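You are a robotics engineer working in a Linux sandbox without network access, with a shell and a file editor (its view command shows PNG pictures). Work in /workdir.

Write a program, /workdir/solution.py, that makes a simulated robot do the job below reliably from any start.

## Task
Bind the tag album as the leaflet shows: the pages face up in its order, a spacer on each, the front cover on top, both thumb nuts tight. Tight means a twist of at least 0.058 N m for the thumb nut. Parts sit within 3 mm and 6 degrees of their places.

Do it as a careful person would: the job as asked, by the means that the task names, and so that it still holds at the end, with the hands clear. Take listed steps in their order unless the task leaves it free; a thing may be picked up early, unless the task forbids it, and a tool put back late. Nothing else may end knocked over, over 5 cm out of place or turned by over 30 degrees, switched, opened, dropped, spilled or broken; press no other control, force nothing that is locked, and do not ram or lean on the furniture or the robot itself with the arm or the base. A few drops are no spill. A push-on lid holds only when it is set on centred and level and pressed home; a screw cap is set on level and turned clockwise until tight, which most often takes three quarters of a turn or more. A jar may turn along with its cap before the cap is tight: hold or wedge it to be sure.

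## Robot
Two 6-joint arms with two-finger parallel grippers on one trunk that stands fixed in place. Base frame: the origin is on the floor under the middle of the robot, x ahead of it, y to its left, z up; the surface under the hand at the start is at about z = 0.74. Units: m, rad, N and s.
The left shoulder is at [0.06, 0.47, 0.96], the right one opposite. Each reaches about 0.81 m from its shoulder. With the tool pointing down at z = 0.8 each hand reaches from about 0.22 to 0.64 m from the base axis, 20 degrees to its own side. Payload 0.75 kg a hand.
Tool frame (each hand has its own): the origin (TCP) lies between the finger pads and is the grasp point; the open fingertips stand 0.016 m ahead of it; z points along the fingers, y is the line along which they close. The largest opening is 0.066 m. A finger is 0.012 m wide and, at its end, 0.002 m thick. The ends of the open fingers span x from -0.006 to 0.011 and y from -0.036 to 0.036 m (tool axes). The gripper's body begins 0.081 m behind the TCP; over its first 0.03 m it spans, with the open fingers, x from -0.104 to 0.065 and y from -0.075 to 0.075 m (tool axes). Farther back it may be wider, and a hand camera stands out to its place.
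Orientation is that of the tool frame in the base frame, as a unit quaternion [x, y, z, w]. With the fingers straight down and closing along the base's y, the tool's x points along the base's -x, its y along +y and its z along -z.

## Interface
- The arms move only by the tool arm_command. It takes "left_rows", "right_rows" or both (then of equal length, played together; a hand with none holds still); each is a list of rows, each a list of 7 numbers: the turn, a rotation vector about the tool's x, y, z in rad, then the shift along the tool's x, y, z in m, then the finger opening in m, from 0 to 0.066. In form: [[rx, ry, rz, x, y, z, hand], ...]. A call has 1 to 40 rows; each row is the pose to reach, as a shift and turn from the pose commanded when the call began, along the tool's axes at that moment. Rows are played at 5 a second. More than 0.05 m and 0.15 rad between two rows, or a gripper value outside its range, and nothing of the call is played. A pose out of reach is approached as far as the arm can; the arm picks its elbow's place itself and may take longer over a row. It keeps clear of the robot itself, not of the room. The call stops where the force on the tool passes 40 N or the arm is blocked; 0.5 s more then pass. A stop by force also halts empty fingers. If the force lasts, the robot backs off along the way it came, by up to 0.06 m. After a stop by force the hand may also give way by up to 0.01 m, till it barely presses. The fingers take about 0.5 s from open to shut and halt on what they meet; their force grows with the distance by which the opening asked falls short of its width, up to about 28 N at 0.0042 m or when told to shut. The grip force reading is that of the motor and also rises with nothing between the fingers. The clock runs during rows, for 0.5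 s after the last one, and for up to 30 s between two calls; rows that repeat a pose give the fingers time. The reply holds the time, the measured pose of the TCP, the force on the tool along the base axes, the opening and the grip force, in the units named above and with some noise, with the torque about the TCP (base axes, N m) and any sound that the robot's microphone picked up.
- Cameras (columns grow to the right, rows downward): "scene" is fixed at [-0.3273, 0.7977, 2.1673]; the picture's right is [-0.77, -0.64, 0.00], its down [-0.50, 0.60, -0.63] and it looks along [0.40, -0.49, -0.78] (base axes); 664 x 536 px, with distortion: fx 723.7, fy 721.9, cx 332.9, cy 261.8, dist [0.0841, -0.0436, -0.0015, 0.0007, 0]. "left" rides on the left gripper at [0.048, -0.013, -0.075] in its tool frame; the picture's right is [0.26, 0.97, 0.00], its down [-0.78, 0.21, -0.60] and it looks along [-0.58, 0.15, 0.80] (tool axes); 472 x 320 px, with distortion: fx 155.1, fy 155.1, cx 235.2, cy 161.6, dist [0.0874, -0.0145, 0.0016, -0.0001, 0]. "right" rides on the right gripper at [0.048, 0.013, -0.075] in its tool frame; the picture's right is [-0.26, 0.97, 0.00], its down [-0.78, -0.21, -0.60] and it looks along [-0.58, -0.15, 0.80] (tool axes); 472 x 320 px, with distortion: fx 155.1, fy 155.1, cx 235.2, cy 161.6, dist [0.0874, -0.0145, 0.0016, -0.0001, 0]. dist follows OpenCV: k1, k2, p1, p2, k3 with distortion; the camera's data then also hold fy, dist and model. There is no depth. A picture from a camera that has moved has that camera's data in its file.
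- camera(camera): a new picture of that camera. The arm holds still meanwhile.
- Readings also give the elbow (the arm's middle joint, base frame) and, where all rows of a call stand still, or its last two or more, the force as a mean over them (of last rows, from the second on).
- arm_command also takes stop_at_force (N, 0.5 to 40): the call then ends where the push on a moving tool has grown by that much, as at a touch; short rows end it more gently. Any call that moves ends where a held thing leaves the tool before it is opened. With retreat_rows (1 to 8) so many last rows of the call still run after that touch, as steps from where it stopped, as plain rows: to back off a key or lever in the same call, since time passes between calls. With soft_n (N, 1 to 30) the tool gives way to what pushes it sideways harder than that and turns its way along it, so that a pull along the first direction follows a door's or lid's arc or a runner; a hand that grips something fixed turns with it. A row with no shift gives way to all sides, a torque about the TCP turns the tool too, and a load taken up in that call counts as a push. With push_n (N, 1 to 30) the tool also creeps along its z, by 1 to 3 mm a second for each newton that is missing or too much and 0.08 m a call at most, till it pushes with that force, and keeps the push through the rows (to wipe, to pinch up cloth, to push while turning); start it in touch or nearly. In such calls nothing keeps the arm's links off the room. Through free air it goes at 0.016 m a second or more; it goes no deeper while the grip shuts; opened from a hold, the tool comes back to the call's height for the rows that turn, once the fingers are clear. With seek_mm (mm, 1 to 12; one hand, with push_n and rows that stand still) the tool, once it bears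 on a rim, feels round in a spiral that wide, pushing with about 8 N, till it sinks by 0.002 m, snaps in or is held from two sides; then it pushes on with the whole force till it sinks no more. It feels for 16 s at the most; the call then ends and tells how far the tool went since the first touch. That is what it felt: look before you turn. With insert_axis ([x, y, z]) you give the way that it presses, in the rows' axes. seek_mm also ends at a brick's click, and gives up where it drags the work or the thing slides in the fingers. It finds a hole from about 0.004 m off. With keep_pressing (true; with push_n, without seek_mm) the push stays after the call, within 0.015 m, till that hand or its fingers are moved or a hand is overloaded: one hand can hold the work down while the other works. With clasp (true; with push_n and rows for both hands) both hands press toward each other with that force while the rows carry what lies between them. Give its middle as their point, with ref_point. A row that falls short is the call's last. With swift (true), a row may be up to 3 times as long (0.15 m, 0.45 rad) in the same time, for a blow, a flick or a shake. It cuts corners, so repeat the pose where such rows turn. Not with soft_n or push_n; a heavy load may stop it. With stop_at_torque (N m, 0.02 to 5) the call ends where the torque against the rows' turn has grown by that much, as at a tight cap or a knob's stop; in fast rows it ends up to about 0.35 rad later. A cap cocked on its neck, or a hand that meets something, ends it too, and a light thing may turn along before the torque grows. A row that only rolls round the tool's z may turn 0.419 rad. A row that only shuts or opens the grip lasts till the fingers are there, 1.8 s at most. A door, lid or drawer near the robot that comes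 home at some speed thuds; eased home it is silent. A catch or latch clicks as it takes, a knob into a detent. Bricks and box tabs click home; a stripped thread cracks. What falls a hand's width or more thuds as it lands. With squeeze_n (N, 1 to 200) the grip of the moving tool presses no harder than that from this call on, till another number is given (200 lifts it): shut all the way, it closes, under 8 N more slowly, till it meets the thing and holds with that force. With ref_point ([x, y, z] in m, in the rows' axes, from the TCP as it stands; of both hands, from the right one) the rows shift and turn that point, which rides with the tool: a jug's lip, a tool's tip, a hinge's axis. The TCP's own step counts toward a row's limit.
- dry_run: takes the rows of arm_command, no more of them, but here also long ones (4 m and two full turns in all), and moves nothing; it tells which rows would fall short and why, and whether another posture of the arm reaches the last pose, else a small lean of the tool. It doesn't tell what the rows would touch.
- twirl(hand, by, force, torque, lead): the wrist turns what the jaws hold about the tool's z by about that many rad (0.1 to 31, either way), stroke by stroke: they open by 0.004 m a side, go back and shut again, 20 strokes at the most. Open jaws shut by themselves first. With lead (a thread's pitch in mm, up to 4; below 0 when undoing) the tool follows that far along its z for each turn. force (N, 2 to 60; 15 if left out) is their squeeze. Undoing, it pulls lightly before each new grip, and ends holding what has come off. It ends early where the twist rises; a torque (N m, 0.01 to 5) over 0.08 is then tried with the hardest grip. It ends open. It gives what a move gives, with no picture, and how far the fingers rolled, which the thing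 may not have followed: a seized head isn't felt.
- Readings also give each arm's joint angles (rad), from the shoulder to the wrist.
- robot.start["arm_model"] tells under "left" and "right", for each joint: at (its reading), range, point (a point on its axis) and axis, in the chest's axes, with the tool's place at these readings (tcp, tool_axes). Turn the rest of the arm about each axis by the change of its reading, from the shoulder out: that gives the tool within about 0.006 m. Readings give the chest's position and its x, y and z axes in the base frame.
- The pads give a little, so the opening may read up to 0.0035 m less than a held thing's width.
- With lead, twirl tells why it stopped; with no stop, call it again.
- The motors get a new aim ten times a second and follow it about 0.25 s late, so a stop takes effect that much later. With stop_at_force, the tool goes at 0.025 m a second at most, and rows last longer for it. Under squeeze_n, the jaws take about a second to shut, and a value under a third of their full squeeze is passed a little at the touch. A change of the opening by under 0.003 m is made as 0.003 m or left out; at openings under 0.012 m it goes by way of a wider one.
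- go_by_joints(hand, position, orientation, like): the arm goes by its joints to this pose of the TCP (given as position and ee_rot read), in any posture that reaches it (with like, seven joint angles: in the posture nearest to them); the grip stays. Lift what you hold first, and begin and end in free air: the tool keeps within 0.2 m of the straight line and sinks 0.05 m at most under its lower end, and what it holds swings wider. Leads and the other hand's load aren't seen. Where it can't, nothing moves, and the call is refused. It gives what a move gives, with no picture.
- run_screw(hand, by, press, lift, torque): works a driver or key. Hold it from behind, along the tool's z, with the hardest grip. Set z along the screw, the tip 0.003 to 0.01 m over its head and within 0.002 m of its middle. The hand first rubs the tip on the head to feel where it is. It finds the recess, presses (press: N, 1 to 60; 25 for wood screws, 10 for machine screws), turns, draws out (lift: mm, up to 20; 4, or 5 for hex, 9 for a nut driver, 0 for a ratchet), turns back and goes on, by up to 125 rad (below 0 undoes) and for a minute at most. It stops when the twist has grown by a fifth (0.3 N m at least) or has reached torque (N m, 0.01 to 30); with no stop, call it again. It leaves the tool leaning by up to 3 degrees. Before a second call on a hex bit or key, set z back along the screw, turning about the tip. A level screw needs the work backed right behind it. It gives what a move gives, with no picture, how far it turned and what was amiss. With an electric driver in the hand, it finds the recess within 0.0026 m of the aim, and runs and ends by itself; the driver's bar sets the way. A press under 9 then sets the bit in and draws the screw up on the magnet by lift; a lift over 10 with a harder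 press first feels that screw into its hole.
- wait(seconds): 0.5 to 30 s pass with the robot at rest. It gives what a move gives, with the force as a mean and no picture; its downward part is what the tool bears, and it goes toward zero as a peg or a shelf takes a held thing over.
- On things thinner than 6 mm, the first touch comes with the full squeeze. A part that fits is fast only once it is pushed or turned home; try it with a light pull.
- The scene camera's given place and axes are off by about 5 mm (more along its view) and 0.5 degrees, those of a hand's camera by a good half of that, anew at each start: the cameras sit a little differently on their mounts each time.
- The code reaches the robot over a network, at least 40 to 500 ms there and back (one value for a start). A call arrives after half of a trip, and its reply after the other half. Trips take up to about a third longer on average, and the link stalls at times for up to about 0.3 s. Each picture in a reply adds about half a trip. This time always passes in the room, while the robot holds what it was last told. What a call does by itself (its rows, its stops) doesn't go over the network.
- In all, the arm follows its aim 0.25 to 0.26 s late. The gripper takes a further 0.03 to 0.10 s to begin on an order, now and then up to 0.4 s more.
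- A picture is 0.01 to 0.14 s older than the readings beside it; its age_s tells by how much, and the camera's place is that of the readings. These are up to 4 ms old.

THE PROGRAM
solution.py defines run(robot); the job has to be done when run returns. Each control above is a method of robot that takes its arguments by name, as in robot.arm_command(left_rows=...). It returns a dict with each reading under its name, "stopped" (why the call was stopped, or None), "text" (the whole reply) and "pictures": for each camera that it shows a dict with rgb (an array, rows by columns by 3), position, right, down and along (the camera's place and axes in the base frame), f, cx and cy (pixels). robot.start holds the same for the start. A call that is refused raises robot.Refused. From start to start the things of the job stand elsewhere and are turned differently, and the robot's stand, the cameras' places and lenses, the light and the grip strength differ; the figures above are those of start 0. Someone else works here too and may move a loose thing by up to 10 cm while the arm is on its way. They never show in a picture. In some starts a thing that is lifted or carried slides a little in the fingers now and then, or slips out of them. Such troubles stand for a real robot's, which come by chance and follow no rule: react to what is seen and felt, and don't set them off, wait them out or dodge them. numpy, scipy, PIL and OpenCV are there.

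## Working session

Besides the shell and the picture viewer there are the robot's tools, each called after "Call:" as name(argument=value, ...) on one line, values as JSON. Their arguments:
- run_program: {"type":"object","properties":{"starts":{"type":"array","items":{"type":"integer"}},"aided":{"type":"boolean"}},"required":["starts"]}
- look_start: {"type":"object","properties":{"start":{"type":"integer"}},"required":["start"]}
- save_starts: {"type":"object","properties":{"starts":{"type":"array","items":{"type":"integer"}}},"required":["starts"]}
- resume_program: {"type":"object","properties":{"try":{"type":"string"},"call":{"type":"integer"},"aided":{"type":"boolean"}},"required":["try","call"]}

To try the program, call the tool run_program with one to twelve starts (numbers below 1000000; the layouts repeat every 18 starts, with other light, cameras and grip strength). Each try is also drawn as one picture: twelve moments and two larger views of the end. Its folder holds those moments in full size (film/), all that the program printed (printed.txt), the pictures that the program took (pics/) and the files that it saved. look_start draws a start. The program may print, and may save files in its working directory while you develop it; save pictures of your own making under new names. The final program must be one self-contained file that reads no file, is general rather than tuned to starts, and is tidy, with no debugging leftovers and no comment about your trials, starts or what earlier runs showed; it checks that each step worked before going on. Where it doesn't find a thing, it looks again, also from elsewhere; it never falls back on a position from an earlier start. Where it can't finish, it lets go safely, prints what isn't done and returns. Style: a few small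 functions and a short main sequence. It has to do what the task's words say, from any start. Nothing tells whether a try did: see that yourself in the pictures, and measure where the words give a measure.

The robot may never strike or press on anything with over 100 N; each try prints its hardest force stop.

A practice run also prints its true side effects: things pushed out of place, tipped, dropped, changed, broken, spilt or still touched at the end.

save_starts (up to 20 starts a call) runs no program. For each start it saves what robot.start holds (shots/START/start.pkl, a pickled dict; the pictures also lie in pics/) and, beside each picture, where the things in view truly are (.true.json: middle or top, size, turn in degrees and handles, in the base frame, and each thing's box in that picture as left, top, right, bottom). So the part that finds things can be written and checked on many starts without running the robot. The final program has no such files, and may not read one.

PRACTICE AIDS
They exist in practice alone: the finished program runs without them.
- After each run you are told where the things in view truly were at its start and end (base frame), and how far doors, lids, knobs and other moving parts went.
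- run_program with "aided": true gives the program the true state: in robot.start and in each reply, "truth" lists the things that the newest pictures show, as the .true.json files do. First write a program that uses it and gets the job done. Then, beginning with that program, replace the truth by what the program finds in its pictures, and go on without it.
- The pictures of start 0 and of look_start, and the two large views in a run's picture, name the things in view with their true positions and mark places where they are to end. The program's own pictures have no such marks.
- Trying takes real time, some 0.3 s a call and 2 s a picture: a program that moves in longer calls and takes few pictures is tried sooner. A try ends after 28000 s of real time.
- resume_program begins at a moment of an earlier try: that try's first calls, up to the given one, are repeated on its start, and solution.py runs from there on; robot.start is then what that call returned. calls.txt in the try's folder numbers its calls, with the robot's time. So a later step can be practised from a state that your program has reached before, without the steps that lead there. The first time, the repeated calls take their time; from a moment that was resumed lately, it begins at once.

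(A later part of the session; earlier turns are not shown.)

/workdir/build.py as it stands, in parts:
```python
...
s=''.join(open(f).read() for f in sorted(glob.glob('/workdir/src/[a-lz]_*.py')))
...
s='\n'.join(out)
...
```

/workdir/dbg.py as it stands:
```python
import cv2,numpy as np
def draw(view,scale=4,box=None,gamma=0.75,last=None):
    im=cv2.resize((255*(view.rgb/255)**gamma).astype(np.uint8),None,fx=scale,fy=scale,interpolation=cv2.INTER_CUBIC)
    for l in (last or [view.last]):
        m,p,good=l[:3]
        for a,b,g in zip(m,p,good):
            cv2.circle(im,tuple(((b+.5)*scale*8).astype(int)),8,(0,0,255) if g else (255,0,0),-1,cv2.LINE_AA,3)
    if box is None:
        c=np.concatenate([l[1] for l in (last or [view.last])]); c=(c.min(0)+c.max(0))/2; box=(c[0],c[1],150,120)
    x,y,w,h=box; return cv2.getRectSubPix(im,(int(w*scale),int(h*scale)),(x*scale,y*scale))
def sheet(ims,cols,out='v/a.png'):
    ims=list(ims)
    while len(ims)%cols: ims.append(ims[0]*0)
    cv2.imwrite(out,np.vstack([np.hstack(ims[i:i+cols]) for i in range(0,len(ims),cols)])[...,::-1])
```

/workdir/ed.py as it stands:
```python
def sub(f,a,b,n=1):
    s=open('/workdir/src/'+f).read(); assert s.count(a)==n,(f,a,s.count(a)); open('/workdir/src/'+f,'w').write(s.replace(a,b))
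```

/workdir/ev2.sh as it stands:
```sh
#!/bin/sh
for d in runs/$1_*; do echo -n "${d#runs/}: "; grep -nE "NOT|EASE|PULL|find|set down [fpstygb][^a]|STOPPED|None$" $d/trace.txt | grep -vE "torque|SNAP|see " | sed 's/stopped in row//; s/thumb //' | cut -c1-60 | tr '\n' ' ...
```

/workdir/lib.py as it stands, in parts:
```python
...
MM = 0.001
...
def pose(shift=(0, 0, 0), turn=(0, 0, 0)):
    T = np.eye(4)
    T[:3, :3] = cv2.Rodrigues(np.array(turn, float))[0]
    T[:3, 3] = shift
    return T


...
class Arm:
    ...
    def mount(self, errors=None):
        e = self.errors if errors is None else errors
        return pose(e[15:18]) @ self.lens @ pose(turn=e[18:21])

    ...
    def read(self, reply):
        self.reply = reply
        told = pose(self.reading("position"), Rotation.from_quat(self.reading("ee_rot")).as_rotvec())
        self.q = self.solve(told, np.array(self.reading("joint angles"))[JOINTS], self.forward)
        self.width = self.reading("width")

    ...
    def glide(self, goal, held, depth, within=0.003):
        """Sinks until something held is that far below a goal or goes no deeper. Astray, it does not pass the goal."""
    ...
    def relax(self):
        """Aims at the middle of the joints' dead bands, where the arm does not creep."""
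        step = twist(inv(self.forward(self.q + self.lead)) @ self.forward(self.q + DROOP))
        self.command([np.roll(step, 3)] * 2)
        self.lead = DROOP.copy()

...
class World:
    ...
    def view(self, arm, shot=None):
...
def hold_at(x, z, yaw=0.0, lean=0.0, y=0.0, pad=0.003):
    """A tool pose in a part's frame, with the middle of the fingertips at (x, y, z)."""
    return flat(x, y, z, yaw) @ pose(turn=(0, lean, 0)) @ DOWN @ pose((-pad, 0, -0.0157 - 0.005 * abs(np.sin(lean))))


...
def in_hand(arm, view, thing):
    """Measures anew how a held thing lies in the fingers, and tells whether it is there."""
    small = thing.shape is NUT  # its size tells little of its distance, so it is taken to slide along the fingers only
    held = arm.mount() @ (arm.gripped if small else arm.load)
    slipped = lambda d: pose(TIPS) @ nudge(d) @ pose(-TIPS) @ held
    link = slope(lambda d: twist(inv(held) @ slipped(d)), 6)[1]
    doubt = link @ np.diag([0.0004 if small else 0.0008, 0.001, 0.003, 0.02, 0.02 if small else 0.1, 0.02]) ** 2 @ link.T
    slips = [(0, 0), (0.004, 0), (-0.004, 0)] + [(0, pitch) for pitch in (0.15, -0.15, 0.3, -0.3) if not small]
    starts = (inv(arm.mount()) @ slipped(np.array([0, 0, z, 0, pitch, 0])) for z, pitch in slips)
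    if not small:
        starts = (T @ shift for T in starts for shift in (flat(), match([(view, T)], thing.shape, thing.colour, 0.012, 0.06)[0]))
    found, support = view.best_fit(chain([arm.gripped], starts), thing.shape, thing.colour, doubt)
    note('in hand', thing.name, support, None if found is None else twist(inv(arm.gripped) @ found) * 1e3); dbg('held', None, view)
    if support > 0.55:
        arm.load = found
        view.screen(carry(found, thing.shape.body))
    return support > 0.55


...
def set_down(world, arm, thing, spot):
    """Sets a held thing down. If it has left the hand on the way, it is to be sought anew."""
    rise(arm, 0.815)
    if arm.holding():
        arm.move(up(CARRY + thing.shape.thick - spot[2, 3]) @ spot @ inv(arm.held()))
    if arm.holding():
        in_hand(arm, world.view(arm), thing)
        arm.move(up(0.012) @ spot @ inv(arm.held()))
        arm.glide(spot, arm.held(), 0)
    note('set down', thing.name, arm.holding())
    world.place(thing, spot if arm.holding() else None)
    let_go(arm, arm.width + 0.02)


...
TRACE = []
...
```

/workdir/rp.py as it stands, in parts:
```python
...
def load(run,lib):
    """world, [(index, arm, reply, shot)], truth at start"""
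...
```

```bash
cd /workdir; ./ev2.sh 061 900; grep -H "ends" runs/061*/trace.txt | cut -c1-200; n=$(grep -n "STOPPED.*force\|STOPPED.* N" runs/061_start610/trace.txt | head -1 | cut -d: -f1); sed -n "$((n-14)),$((n+10))p" runs/061_start610/trace.txt | cut -c1-260; grep -H "^tighten" runs/061*/trace.txt | awk -F'[/:]' '{a[$2]=a[$2]" "substr($4,9)} END{for(k in a) print k,a[k]}' | sort
```

```text
061_start600: 477:set down spacer True|520:EASE BACK|530:EASE BACK|544:EASE BACK|746:set down nut True|
061_start604: 393:EASE BACK|570:set down nut True|718:set down nut True|
061_start606: 48:STOPPED 75  8 (left hand): the held thing left the tool; |50:find pink page True 0.95|534:EASE BACK|684:find nut True 0.88|713:PULL OUT|716:NOT THREADED nut|724:set down nut True|725:find front cover True 0.91|
061_start608: 302:PULL OUT|593:set down nut True|627:PULL OUT|921:STOPPED 1528  1 (right hand): the held thing left the to|924:tighten 0.02 None|
061_start610: 144:STOPPED 167  7 (right hand): the held thing left the too|146:NOT THREADED yellow page|147:set down yellow page False|148:find yellow page True 0.63|589:set down nut True|750:set down nut True|751:STOPPED 1080  1 (right hand): the force on the tool pass|
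061_start611: 
061_start612: 434:EASE BACK|731:set down nut True|
061_start613: 559:set down nut True|587:PULL OUT|
061_start614: 694:PULL OUT|
061_start615: 388:PULL OUT|682:find nut True 0.93|698:NOT THREADED nut|705:set down nut True|706:find front cover True 0.94|
runs/061_start606/trace.txt:ends True [(0.9032724499702454, np.float64(0.9763779527559056)), (0.7111337184906006, np.float64(0.8446215139442231))]
runs/061_start606/trace.txt:ends True [(0.8623471260070801, np.float64(0.8831168831168831)), (0.14148572087287903, 0.0)]
runs/061_start610/trace.txt:ends True [(0.7976922392845154, np.float64(0.9840637450199203)), (0.6073547601699829, np.float64(0.7419354838709677))]
runs/061_start615/trace.txt:ends True [(0.8571670055389404, np.float64(0.8)), (0.16831520199775696, 0.0)]
width 16.6
in hand thumb nut 0.86 [0.22, 0.78, 0.05, 0.0, -0.1, 0.45]
in hand thumb nut 1.0 [0.21, 1.47, 0.77, -0.25, 1.08, 0.93]
   glide [-2.2, -0.8, 12.6, 5.2]
   glide [-1.0, -0.1, 10.7, 2.4]
   glide [-0.4, -0.5, 8.3, 3.0]
   glide [-0.3, -0.4, 6.0, 1.2]
   glide [0.7, 1.5, 4.5, -2.4]
   glide [0.34, -0.36, 2.36, -1.6]
   glide [0.88, 0.58, 1.42, -0.89]
   glide [1.8, 1.51, 1.37, 2.57]
   glide [0.76, 0.26, 1.0, -1.9]
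   glide [0.76, 0.36, 0.8, -1.89]
set down thumb nut True
STOPPED 1080 stopped in row 1 (right hand): the force on the tool passed its limit at 40 N (the readings are from after the stop); the commanded pose is now the measured one
plan thumb nut right 0.02 [0.0, 0.0, 0.0] False
  see thumb nut [1.0, 0.94] 0.85 [3.0, -1.1, -0.5, 0.1, -0.4, -4.6]
  see thumb nut [1.0, 0.75] 0.97 [-0.6, 0.6, 0.9, -0.3, 0.4, 32.2]
  see thumb nut [1.0, 0.74] 0.94 [-0.5, -0.2, 0.6, 0.1, 0.0, 7.4]
   glide [2.0, 0.6, 12.8, -18.4]
   glide [0.2, -0.5, 9.9, -2.4]
   glide [0.6, 0.6, 5.5, -1.8]
   glide [0.1, 0.5, 5.1, 2.3]
   glide [-0.92, -0.13, 3.12, -1.62]
   glide [0.21, 0.44, -0.51, -1.12]
061_start600  -0.02 42.68 0.02 43.44 -0.02 0.28 0.02 0.56
061_start604  -0.02 39.28 0.02 39.16 -0.02 0.28 0.02 0.64
061_start606  -0.02 42.92 0.02 39.96 -0.02 0.48 0.02 0.28
061_start608  -0.02 38.6 0.02 43.08 -0.02 0.44 0.02 None 0.02 0.28
061_start610  -0.02 43.8 0.02 39.52 -0.02 0.28 0.02 0.28
061_start611  -0.02 40.88 0.02 39.76 -0.02 0.28 0.02 0.28
061_start612  -0.02 42.6 0.02 38.84 -0.02 0.28 0.02 0.28
061_start613  -0.02 38.76 0.02 38.68 -0.02 0.28 0.02 0.28
061_start614  -0.02 38.08 0.02 43.44 -0.02 1.08 0.02 0.84 -0.02 2.92 0.02 0.28 -0.02 3.64 0.02 0.28 -0.02 0.44
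061_start615  -0.02 42.56 0.02 39.24 -0.02 0.72 0.02 0.28
```

```bash
cd /workdir && python3 - <<'E'
import pickle,numpy as np
L=pickle.load(open('runs/061_start610/log.pkl','rb'))
for i in range(1070,1083):
    n,k,r=L[i]
    if n=='arm_command': print(i,len(k.get('right_rows',[])),np.round(k['right_rows'][-1],4),r['right_position'],r['right_wrist_force'],r['right_width'],r['right_grasp_force'])
E
n=$(grep -n "^tighten" runs/061_start614/trace.txt | head -1 | cut -d: -f1); grep -nE "^tighten|^stroke|PROBE" runs/061_start614/trace.txt | awk -F: -v n=$n '$1>n-6' | grep -vE "stroke [0-9]{3} |stroke 1[0-9]{3}|stroke 2[0-2][0-9]{2}" | tail -52 | cut -c1-250
```

```text
1070 9 [ 0.031   0.0272  0.003   0.0269 -0.0092  0.0786  0.    ] [0.4406, -0.0838, 0.7736] [-3.7, -3.8, 2.9] 0.0166 23.1
1071 4 [-0.0054 -0.0027  0.0074 -0.0018 -0.0006  0.003   0.    ] [0.4419, -0.0832, 0.7718] [-4.7, -4.7, 2.4] 0.0166 23.8
1072 4 [-0.0024 -0.0006  0.0023  0.     -0.0001  0.0026  0.    ] [0.4425, -0.0836, 0.7694] [-4.5, -5.4, 2.8] 0.0166 23.5
1073 4 [-0.0023 -0.0004  0.0026  0.0003  0.0001  0.0025  0.    ] [0.4427, -0.0836, 0.7671] [-3.6, -5.0, 3.2] 0.0166 23.4
1074 4 [-0.002  -0.0002  0.0016  0.0005  0.0001  0.0025  0.    ] [0.4438, -0.0818, 0.7657] [-2.7, -1.6, 2.5] 0.0166 23.2
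1075 4 [ 0.0125  0.0076 -0.009   0.0018 -0.003   0.0023  0.    ] [0.4434, -0.0836, 0.7635] [-2.2, -1.5, 2.3] 0.0166 22.5
1076 4 [-0.0088 -0.0038  0.0074 -0.0001  0.0016  0.0024  0.    ] [0.444, -0.0827, 0.7626] [-2.6, -1.6, 4.9] 0.0166 23.0
1077 4 [ 0.0021  0.0021 -0.0008  0.0011 -0.0006  0.0023  0.    ] [0.445, -0.0819, 0.7626] [-0.8, -0.3, 7.0] 0.0166 22.7
1078 4 [ 0.0133  0.0087 -0.0025  0.0036 -0.0018  0.0018  0.    ] [0.4438, -0.083, 0.7621] [-4.1, -5.0, 6.7] 0.0166 23.0
1079 4 [-0.0049 -0.0018 -0.0007  0.0002  0.0009  0.002   0.    ] [0.4438, -0.0829, 0.7619] [-5.4, -6.5, 11.6] 0.0166 23.6
1080 3 [0.     0.     0.     0.     0.     0.     0.0366] [0.4432, -0.084, 0.7596] [2.1, 3.6, -0.9] 0.0325 0.0
1081 13 [-0.0422 -0.0313 -0.0003 -0.0296  0.0114 -0.0812  0.0366] [0.446, -0.0808, 0.8277] [-0.3, -0.2, -4.0] 0.0367 0.1
1082 6 [ 0.0005  0.0017 -0.0018 -0.0029  0.0005 -0.012   0.0366] [0.4456, -0.0813, 0.8397] [-0.3, -0.7, -6.5] 0.0367 0.1
658:   PROBE 0 alb [0.308, 0.034] 85.0 [([0.32, -0.024, 0.79], 331.0)]
659:tighten -0.02 38.08
741:   PROBE 0 alb [0.307, 0.035] 84.0 [([0.285, -0.02, 0.795], 202.0), ([0.318, -0.023, 0.79], 331.0)]
743:stroke 92 [2.93, 1.36, 0.44] 16.0 16.0 [0.03, 0.06, -0.01, 0.06, 0.04, 0.01, 0.02, 0.01, 0.04, 0.04, 0.0]
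744:   PROBE 0 alb [0.307, 0.038] 84.0 [([0.284, -0.017, 0.794], 111.0), ([0.318, -0.02, 0.79], 331.0)]
793:   PROBE 0 alb [0.309, 0.038] 82.0 [([0.284, -0.016, 0.79], 113.0), ([0.317, -0.021, 0.79], 330.0)]
795:stroke 2363 [-0.51, 0.44, -0.47] 16.4 16.4 [0.05, 0.07, 0.05, 0.06, 0.12, 0.07, 0.09, 0.1, 0.09, 0.09, 0.05, 0.06, 0.12, 0.07, 0.09, 0.01, 0.0]
796:   PROBE 0 alb [0.309, 0.038] 81.0 [([0.284, -0.016, 0.79], 34.0), ([0.317, -0.021, 0.79], 331.0)]
798:stroke 2448 [-0.5, 0.17, -0.16] 16.8 16.8 [0.06, 0.05, 0.07, 0.1, 0.09, 0.12, 0.1, 0.11, 0.1, 0.11, 0.15, 0.1, 0.07, 0.13, 0.06, 0.07, 0.0]
799:   PROBE 0 alb [0.309, 0.038] 81.0 [([0.283, -0.016, 0.79], 312.0), ([0.316, -0.021, 0.79], 330.0)]
801:stroke 2489 [-0.76, 0.22, 0.47] 17.2 16.4 [0.07, 0.1, 0.09, 0.08, 0.08, 0.12, 0.13, 0.16, 0.14, 0.0]
802:   PROBE 0 alb [0.307, 0.037] 79.0 [([0.28, -0.016, 0.79], 307.0), ([0.313, -0.022, 0.79], 331.0)]
803:tighten 0.02 43.44
831:   PROBE 0 alb [0.307, 0.037] 79.0 [([0.28, -0.016, 0.79], 307.0), ([0.313, -0.022, 0.79], 331.0)]
833:stroke 62 [1.7, 1.31, -0.77] 16.4 16.6 [-0.04, 0.03, 0.08, 0.06, 0.07, 0.12, 0.16, 0.18, 0.17, 0.0]
834:   PROBE 0 alb [0.308, 0.038] 75.0 [([0.277, -0.013, 0.79], 307.0), ([0.31, -0.021, 0.79], 284.0)]
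835:tighten -0.02 1.08
858:   PROBE 0 alb [0.307, 0.038] 76.0 [([0.277, -0.013, 0.79], 306.0), ([0.31, -0.021, 0.79], 283.0)]
860:stroke 48 [2.61, 1.87, 1.38] 17.0 16.8 [0.13, 0.18, 0.05, 0.09, 0.09, 0.12, 0.1, 0.13, 0.16, 0.21, 0.2, 0.16, 0.0]
861:   PROBE 0 alb [0.309, 0.038] 73.0 [([0.276, -0.011, 0.79], 307.0), ([0.308, -0.021, 0.79], 283.0)]
862:tighten 0.02 0.84
885:   PROBE 0 alb [0.308, 0.038] 73.0 [([0.275, -0.011, 0.79], 307.0), ([0.308, -0.021, 0.79], 284.0)]
887:stroke 94 [1.92, 2.27, 0.23] 16.6 16.8 [0.03, 0.15, -0.02, 0.08, 0.1, 0.1, 0.02, 0.07, 0.09, 0.13, 0.12, 0.06, 0.06, 0.12, 0.11, 0.11, 0.09, 0.0]
888:   PROBE 0 alb [0.311, 0.042] 68.0 [([0.274, -0.005, 0.79], 307.0), ([0.306, -0.017, 0.79], 220.0)]
891:   PROBE 0 alb [0.311, 0.044] 66.0 [([0.272, -0.002, 0.79], 307.0), ([0.303, -0.015, 0.79], 194.0)]
892:tighten -0.02 2.92
920:   PROBE 0 alb [0.31, 0.044] 66.0 [([0.272, -0.002, 0.79], 308.0), ([0.303, -0.015, 0.79], 195.0)]
922:stroke 16 [0.0, -1.76, 0.46] 17.0 17.0 [0.15, 0.17, 0.12, 0.15, 0.0]
923:   PROBE 0 alb [0.31, 0.044] 64.0 [([0.27, 0.001, 0.79], 307.0), ([0.3, -0.014, 0.79], 194.0)]
924:tighten 0.02 0.28
948:   PROBE 0 alb [0.31, 0.044] 64.0 [([0.27, 0.001, 0.79], 307.0), ([0.3, -0.014, 0.79], 194.0)]
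950:stroke 87 [0.91, -0.33, 0.03] 16.6 16.8 [0.1, 0.09, 0.1, 0.16, -0.01, 0.09, 0.08, 0.13, 0.11, 0.05, 0.11, 0.14, 0.06, 0.15, 0.11, 0.08, 0.05, 0.0]
951:   PROBE 0 alb [0.312, 0.05] 58.0 [([0.267, 0.01, 0.79], 308.0), ([0.296, -0.008, 0.79], 157.0)]
954:   PROBE 0 alb [0.312, 0.05] 58.0 [([0.268, 0.01, 0.79], 308.0), ([0.297, -0.008, 0.79], 99.0)]
957:   PROBE 0 alb [0.309, 0.047] 56.0 [([0.264, 0.009, 0.789], 309.0), ([0.292, -0.01, 0.789], 95.0)]
958:tighten -0.02 3.64
985:   PROBE 0 alb [0.309, 0.047] 57.0 [([0.264, 0.009, 0.79], 308.0), ([0.292, -0.01, 0.79], 94.0)]
987:stroke 16 [0.61, 1.77, -0.95] 17.0 17.2 [0.13, 0.16, 0.14, 0.09, 0.0]
988:   PROBE 0 alb [0.309, 0.045] 54.0 [([0.261, 0.009, 0.79], 308.0), ([0.289, -0.011, 0.79], 94.0)]
989:tighten 0.02 0.28
1018:   PROBE 0 alb [0.308, 0.045] 54.0 [([0.261, 0.009, 0.79], 308.0), ([0.288, -0.011, 0.79], 94.0)]
1020:stroke 25 [2.06, 1.02, -0.18] 17.0 16.4 [0.08, 0.1, 0.12, 0.22, 0.14, 0.0]
1021:   PROBE 0 alb [0.306, 0.044] 52.0 [([0.257, 0.01, 0.79], 308.0), ([0.284, -0.011, 0.79], 94.0)]
1022:tighten -0.02 0.44
```

```bash
cd /workdir && sed -n 668,706p runs/061_start615/trace.txt | grep -v glide | cut -c1-170; echo; sed -n 668,726p runs/061_start606/trace.txt | grep -v glide| cut -c1-170; cat fv.py
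```

```text
stroke 2175 [0.44, 0.1, -0.24] 16.5 16.5 [0.06, 0.04, 0.07, 0.05, 0.03, -0.01, -0.03, 0.03, 0.02, 0.01, 0.0]
grip 241 0.02 22.4
stroke 2267 [0.47, 0.38, -0.43] 16.2 16.2 [0.0, 0.04, 0.02, 0.0, 0.0, 0.04, -0.0, 0.02, 0.04, 0.03, 0.0]
grip 251 0.02 22.5
stroke 2351 [-0.08, 0.57, -0.53] 16.2 16.2 [-0.01, 0.09, 0.06, 0.07, 0.02, 0.01, 0.05, 0.07, 0.08, 0.03, 0.0]
grip 261 0.02 23.2
stroke 2439 [-0.13, -0.01, 0.07] 16.8 16.8 [0.1, 0.02, 0.05, 0.05, 0.09, 0.1, 0.07, 0.08, 0.08, 0.13, 0.09, 0.1, 0.12, 0.12, 0.11, 0.1, 0.15, 0.0]
   PROBE 0 alb [0.307, 0.039] 81.0 [([0.315, -0.02, 0.789], 43.0)]
tighten -0.02 42.56
SNAP 12 log 975 clock 1434.0
   TRUTH [(' cover', [0.306, 0.039, 0.767], 82.0, 0), ('m page', [0.306, 0.039, 0.746], 83.0, 0), ('spacer', [0.298, -0.017, 0.748], -96.0, 0), ('m page', [0.303, 0.04, 0
plan thumb nut right 0.02 [0.0, 0.0, 0.0] False
  see thumb nut [1.0, 0.94] 0.88 [-0.41, -0.62, -0.36, -0.23, 0.16, 0.99]
  see thumb nut [1.0, 0.0] None None
find thumb nut True 0.93
plan thumb nut right 0.02 [0.0, 0.0, 0.0] False
  see thumb nut [1.0, 0.91] 0.85 [0.8, 1.2, 2.4, 3.7, 0.3, 18.6]
  see thumb nut [1.0, 0.81] 0.91 [-0.7, 0.6, 4.1, -12.6, -5.2, -46.8]
  see thumb nut [1.0, 0.76] 0.97 [-0.8, 0.2, 1.4, 1.0, -8.4, -11.5]
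  see thumb nut [1.0, 0.8] 1.0 [-0.3, 0.0, 0.7, -2.3, -3.3, -33.6]
take thumb nut right [-1.3, 1.4, -3.4, -7.0, 3.4, -44.5]
width 17.2
in hand thumb nut 0.89 [0.4, 3.5, -1.2, 5.1, -6.8, 3.7]
in hand thumb nut 0.43 [-0.08, 1.75, -1.88, 1.95, 0.71, -1.06]
NOT THREADED thumb nut
in hand thumb nut 0.45 [-0.11, 1.92, -1.36, 2.06, 2.13, -1.85]
set down thumb nut True
find front cover True 0.94

stroke 2262 [-0.07, -0.59, -0.13] 16.8 16.8 [0.01, 0.01, 0.04, 0.13, 0.06, 0.08, 0.04, 0.06, 0.06, 0.11, 0.11, 0.12, 0.08, 0.12, 0.12, 0.13, 0.05, 0.0]
   PROBE 0 alb [0.324, 0.028] 81.0 [([0.331, -0.031, 0.79], 355.0)]
grip 258 0.02 19.5
stroke 2349 [-0.95, 0.4, -0.05] 17.0 17.0 [0.08, 0.12, 0.07, 0.05, 0.03, 0.04, 0.04, 0.05, 0.06, 0.08, 0.15, 0.11, 0.09, 0.06, 0.0]
   PROBE 0 alb [0.323, 0.031] 79.0 [([0.329, -0.028, 0.79], 288.0)]
grip 272 0.02 19.8
stroke 2434 [0.28, 0.1, -0.26] 16.8 16.3 [0.09, 0.09, 0.11, 0.09, 0.06, 0.03, 0.05, 0.12, 0.08, 0.05, 0.09, 0.12, 0.1, 0.07, 0.06, 0.05, 0.0]
   PROBE 0 alb [0.324, 0.03] 80.0 [([0.33, -0.03, 0.789], 214.0)]
grip 288 0.02 19.9
stroke 2459 [-0.14, 0.67, 0.14] 16.8 17.0 [0.07, 0.17, 0.18, 0.2, 0.15, 0.0]
   PROBE 0 alb [0.323, 0.03] 78.0 [([0.328, -0.029, 0.79], 198.0)]
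tighten -0.02 42.92
SNAP 12 log 1004 clock 1560.5
   TRUTH [(' cover', [0.323, 0.03, 0.767], 79.0, 0), ('m page', [0.321, 0.03, 0.746], 81.0, 0), ('spacer', [0.312, -0.025, 0.748], -98.0, 0), ('m page', [0.319, 0.031, 0.
plan thumb nut right 0.02 [0.08, -0.29, 0.52] [0.42, -0.08, 0.75, 0.0, 0.0, 0.0]
  see thumb nut [1.0, 0.0] None None
find thumb nut True 0.88
plan thumb nut right 0.02 [0.0, 0.0, 0.0] False
  see thumb nut [1.0, 0.95] 0.96 [-0.7, 0.7, -2.0, 9.0, -5.8, 1.6]
  see thumb nut [1.0, 0.85] 1.0 [-0.58, 0.37, 1.91, -0.02, -1.78, -1.33]
  see thumb nut [1.0, 0.78] 0.97 [-0.9, 0.2, 1.4, -13.7, -14.9, 27.0]
  see thumb nut [1.0, 0.76] 0.97 [-0.7, 0.3, 1.0, -4.7, -13.2, -6.2]
take thumb nut right [0.8, -1.4, 0.6, -13.3, 31.2, -0.6]
width 17.0
in hand thumb nut 1.0 [0.22, -0.78, -0.59, 0.09, -1.61, -1.09]
in hand thumb nut 0.72 [0.18, 1.14, -0.94, -0.16, -1.57, -0.36]
  see top [0.45, 0.75] 0.73 [3.3, 3.9, 1.3, -3.2, 6.6, -88.8]
  see posts [0.45, 0.75] 0.5 [-0.04, 0.09, -0.05, -0.29, -0.37, 1.63]
album moved True [3.1, 3.8, 0.0, -0.1, 0.0, -81.7]
in hand thumb nut 1.0 [0.04, -0.76, -0.13, -0.28, -0.22, -0.61]
depth 3.0 [2.19, 0.68, 0.68, -0.48] [-0.14, -1.9, 0.82, -0.12, 1.35, -0.25]
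PULL OUT
low -14.0 [-1.2, -2.9, 6.6, -5.7]
in hand thumb nut 0.53 [0.23, -0.53, -0.11, 0.39, -1.37, -0.9]
NOT THREADED thumb nut
in hand thumb nut 0.94 [0.21, -0.7, -0.62, 0.37, -1.76, -1.03]
set down thumb nut True
find front cover True 0.91
ends True [(0.8623471260070801, np.float64(0.8831168831168831)), (0.14148572087287903, 0.0)]
"""fv.py run first last [tagfilter]: draws logged fits"""
import sys,pickle,cv2,numpy as np
from dbg import sheet
F=pickle.load(open(f'runs/{sys.argv[1]}/fits.pkl','rb'))
lo,hi=int(sys.argv[2]),int(sys.argv[3]); tags=sys.argv[4].split(',') if len(sys.argv)>4 and sys.argv[4] else None
w=int(sys.argv[5]) if len(sys.argv)>5 else 150; sc=480/w; ims=[]
for tag,rgb,last,n in F:
    if not lo<=n<=hi or tags and not any(t in tag for t in tags): continue
    im=cv2.resize((255*(np.asarray(rgb)/255)**0.75).astype(np.uint8),None,fx=sc,fy=sc,interpolation=cv2.INTER_CUBIC); c=(236,120)
    if last is not None:
        for b,g in zip(last[1],last[2]): cv2.circle(im,tuple(((b+.5)*sc*8).astype(int)),8,(0,0,255) if g else (255,0,0),-1,cv2.LINE_AA,3)
        c=(last[1].min(0)+last[1].max(0))/2
    im=cv2.getRectSubPix(im,(480,400),(c[0]*sc,c[1]*sc)); cv2.putText(im,f'{n} {tag}',(4,18),0,0.6,(0,255,0),2); ims.append(im)
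print(len(ims)); ims=ims[:int(sys.argv[6]) if len(sys.argv)>6 else 8]; sheet(ims,4 if len(ims)>6 else min(3,len(ims)))
```

```bash
cd /workdir && python3 fv.py 061_start615 690 730 held 100 4 && cp v/a.png v/b.png && python3 fv.py 061_start606 698 724 held 100 6 && python3 -c "
import cv2,numpy as np
a,b=cv2.imread('v/a.png'),cv2.imread('v/b.png')
cv2.imwrite('v/a.png',cv2.resize(np.vstack([b,a]),None,fx=.7,fy=.7,interpolation=cv2.INTER_AREA))"; grep -h "in hand thumb" runs/057*/trace.txt runs/061*/trace.txt | awk '{print int($5*10)/10}' | sort | uniq -c | tr '\n' ';'
```

```text
5
3
      2 0.4;      1 0.5;     17 0.6;     28 0.7;     70 0.8;     42 0.9;     55 1;
```

View /workdir/v/a.png

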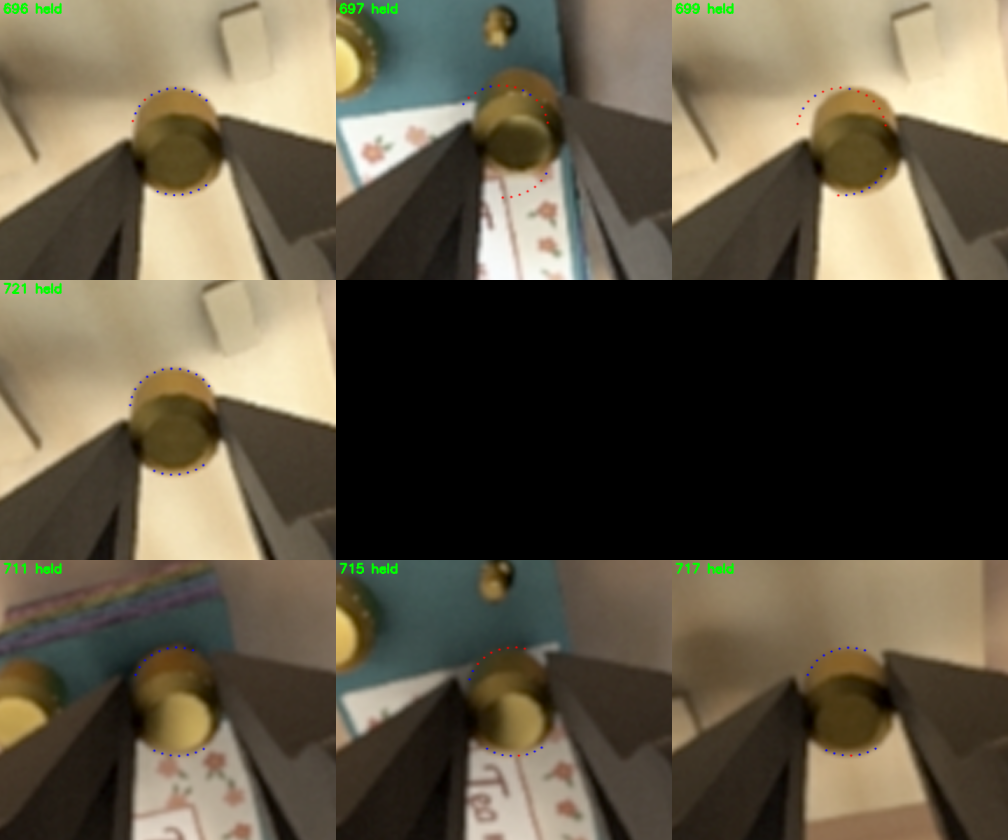

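```bash
cd /workdir && python3 - <<'E'
from ed import sub
sub('g_grasp.py','''    slips = [(0, 0), (0.004, 0), (-0.004, 0)] + [(0, pitch) for pitch in (0.15, -0.15, 0.3, -0.3) if not small]
    starts = (inv(arm.mount()) @ slipped(np.array([0, 0, z, 0, pitch, 0])) for z, pitch in slips)
''','''    slips = [(0, 0, 0), (0, 0.004, 0), (0, -0.004, 0)]
    slips += [(0.003, 0, 0), (-0.003, 0, 0)] if small else [(0, 0, pitch) for pitch in (0.15, -0.15, 0.3, -0.3)]
    starts = (inv(arm.mount()) @ slipped(np.array([0, y, z, 0, pitch, 0])) for y, z, pitch in slips)
''')
sub('g_grasp.py','''        arm.glide(spot, arm.held(), 0)
''','''        arm.glide(spot, arm.held(), -1.5 * MM)
        arm.relax()
''')
E
sh mk.sh; python3 build.py; cp -r src src_062; cat > t79.py <<'E'
import rp,lib,pickle,numpy as np,glob,sys
from lib import *
run='runs/061_start615'
F=pickle.load(open(run+'/fits.pkl','rb')); W,S=rp.load(run,lib)
d=pickle.load(open(run+'/snap_12.pkl','rb')); arm=W.worker; arm.errors[:]=d['arms'][1]['errors']
held=[(n,rgb) for tag,rgb,last,n in F if tag=='held' and 690<=n<=730]
for n,rgb in held:
    i,a,reply,shot=[s for s in S if np.array_equal(s[3]['rgb'],rgb)][0]
    a.read(reply); res=[]
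    for dy in (-0.0035,0,0.0035):
        a.gripped=a.load=inv(a.mount())@pose((0,dy,0))@inv(hold_at(0,-0.0105))
        ok=in_hand(a,W.view(a,shot),W.things[13]); res.append((ok,(a.held()[:3,3]*1e3).round(1).tolist(),TRACE[-1].split()[4]))
    print(n,res)
E
python3 t79.py; cp final.py solution.py; python3 -c "import solution"
```

```text
1274 lines
696 [(np.True_, [3.0, -0.8, 12.0], '1.0'), (np.True_, [3.2, -0.5, 11.4], '1.0'), (np.True_, [3.2, -0.2, 11.3], '1.0')]
697 [(np.True_, [2.8, -1.0, 13.6], '0.79'), (np.True_, [3.0, 0.4, 12.3], '0.84'), (np.True_, [3.2, 1.7, 11.7], '0.63')]
699 [(np.True_, [3.0, -0.8, 12.0], '1.0'), (np.True_, [3.2, -0.5, 11.4], '1.0'), (np.True_, [3.2, -0.2, 11.4], '0.95')]
721 [(np.True_, [3.1, -0.8, 12.4], '1.0'), (np.True_, [3.3, -0.4, 11.7], '1.0'), (np.True_, [3.3, -0.2, 11.7], '1.0')]
722 [(np.True_, [3.0, -0.7, 12.5], '0.95'), (np.True_, [3.1, -0.4, 12.2], '0.94'), (np.True_, [3.2, 0.1, 11.7], '0.88')]
```

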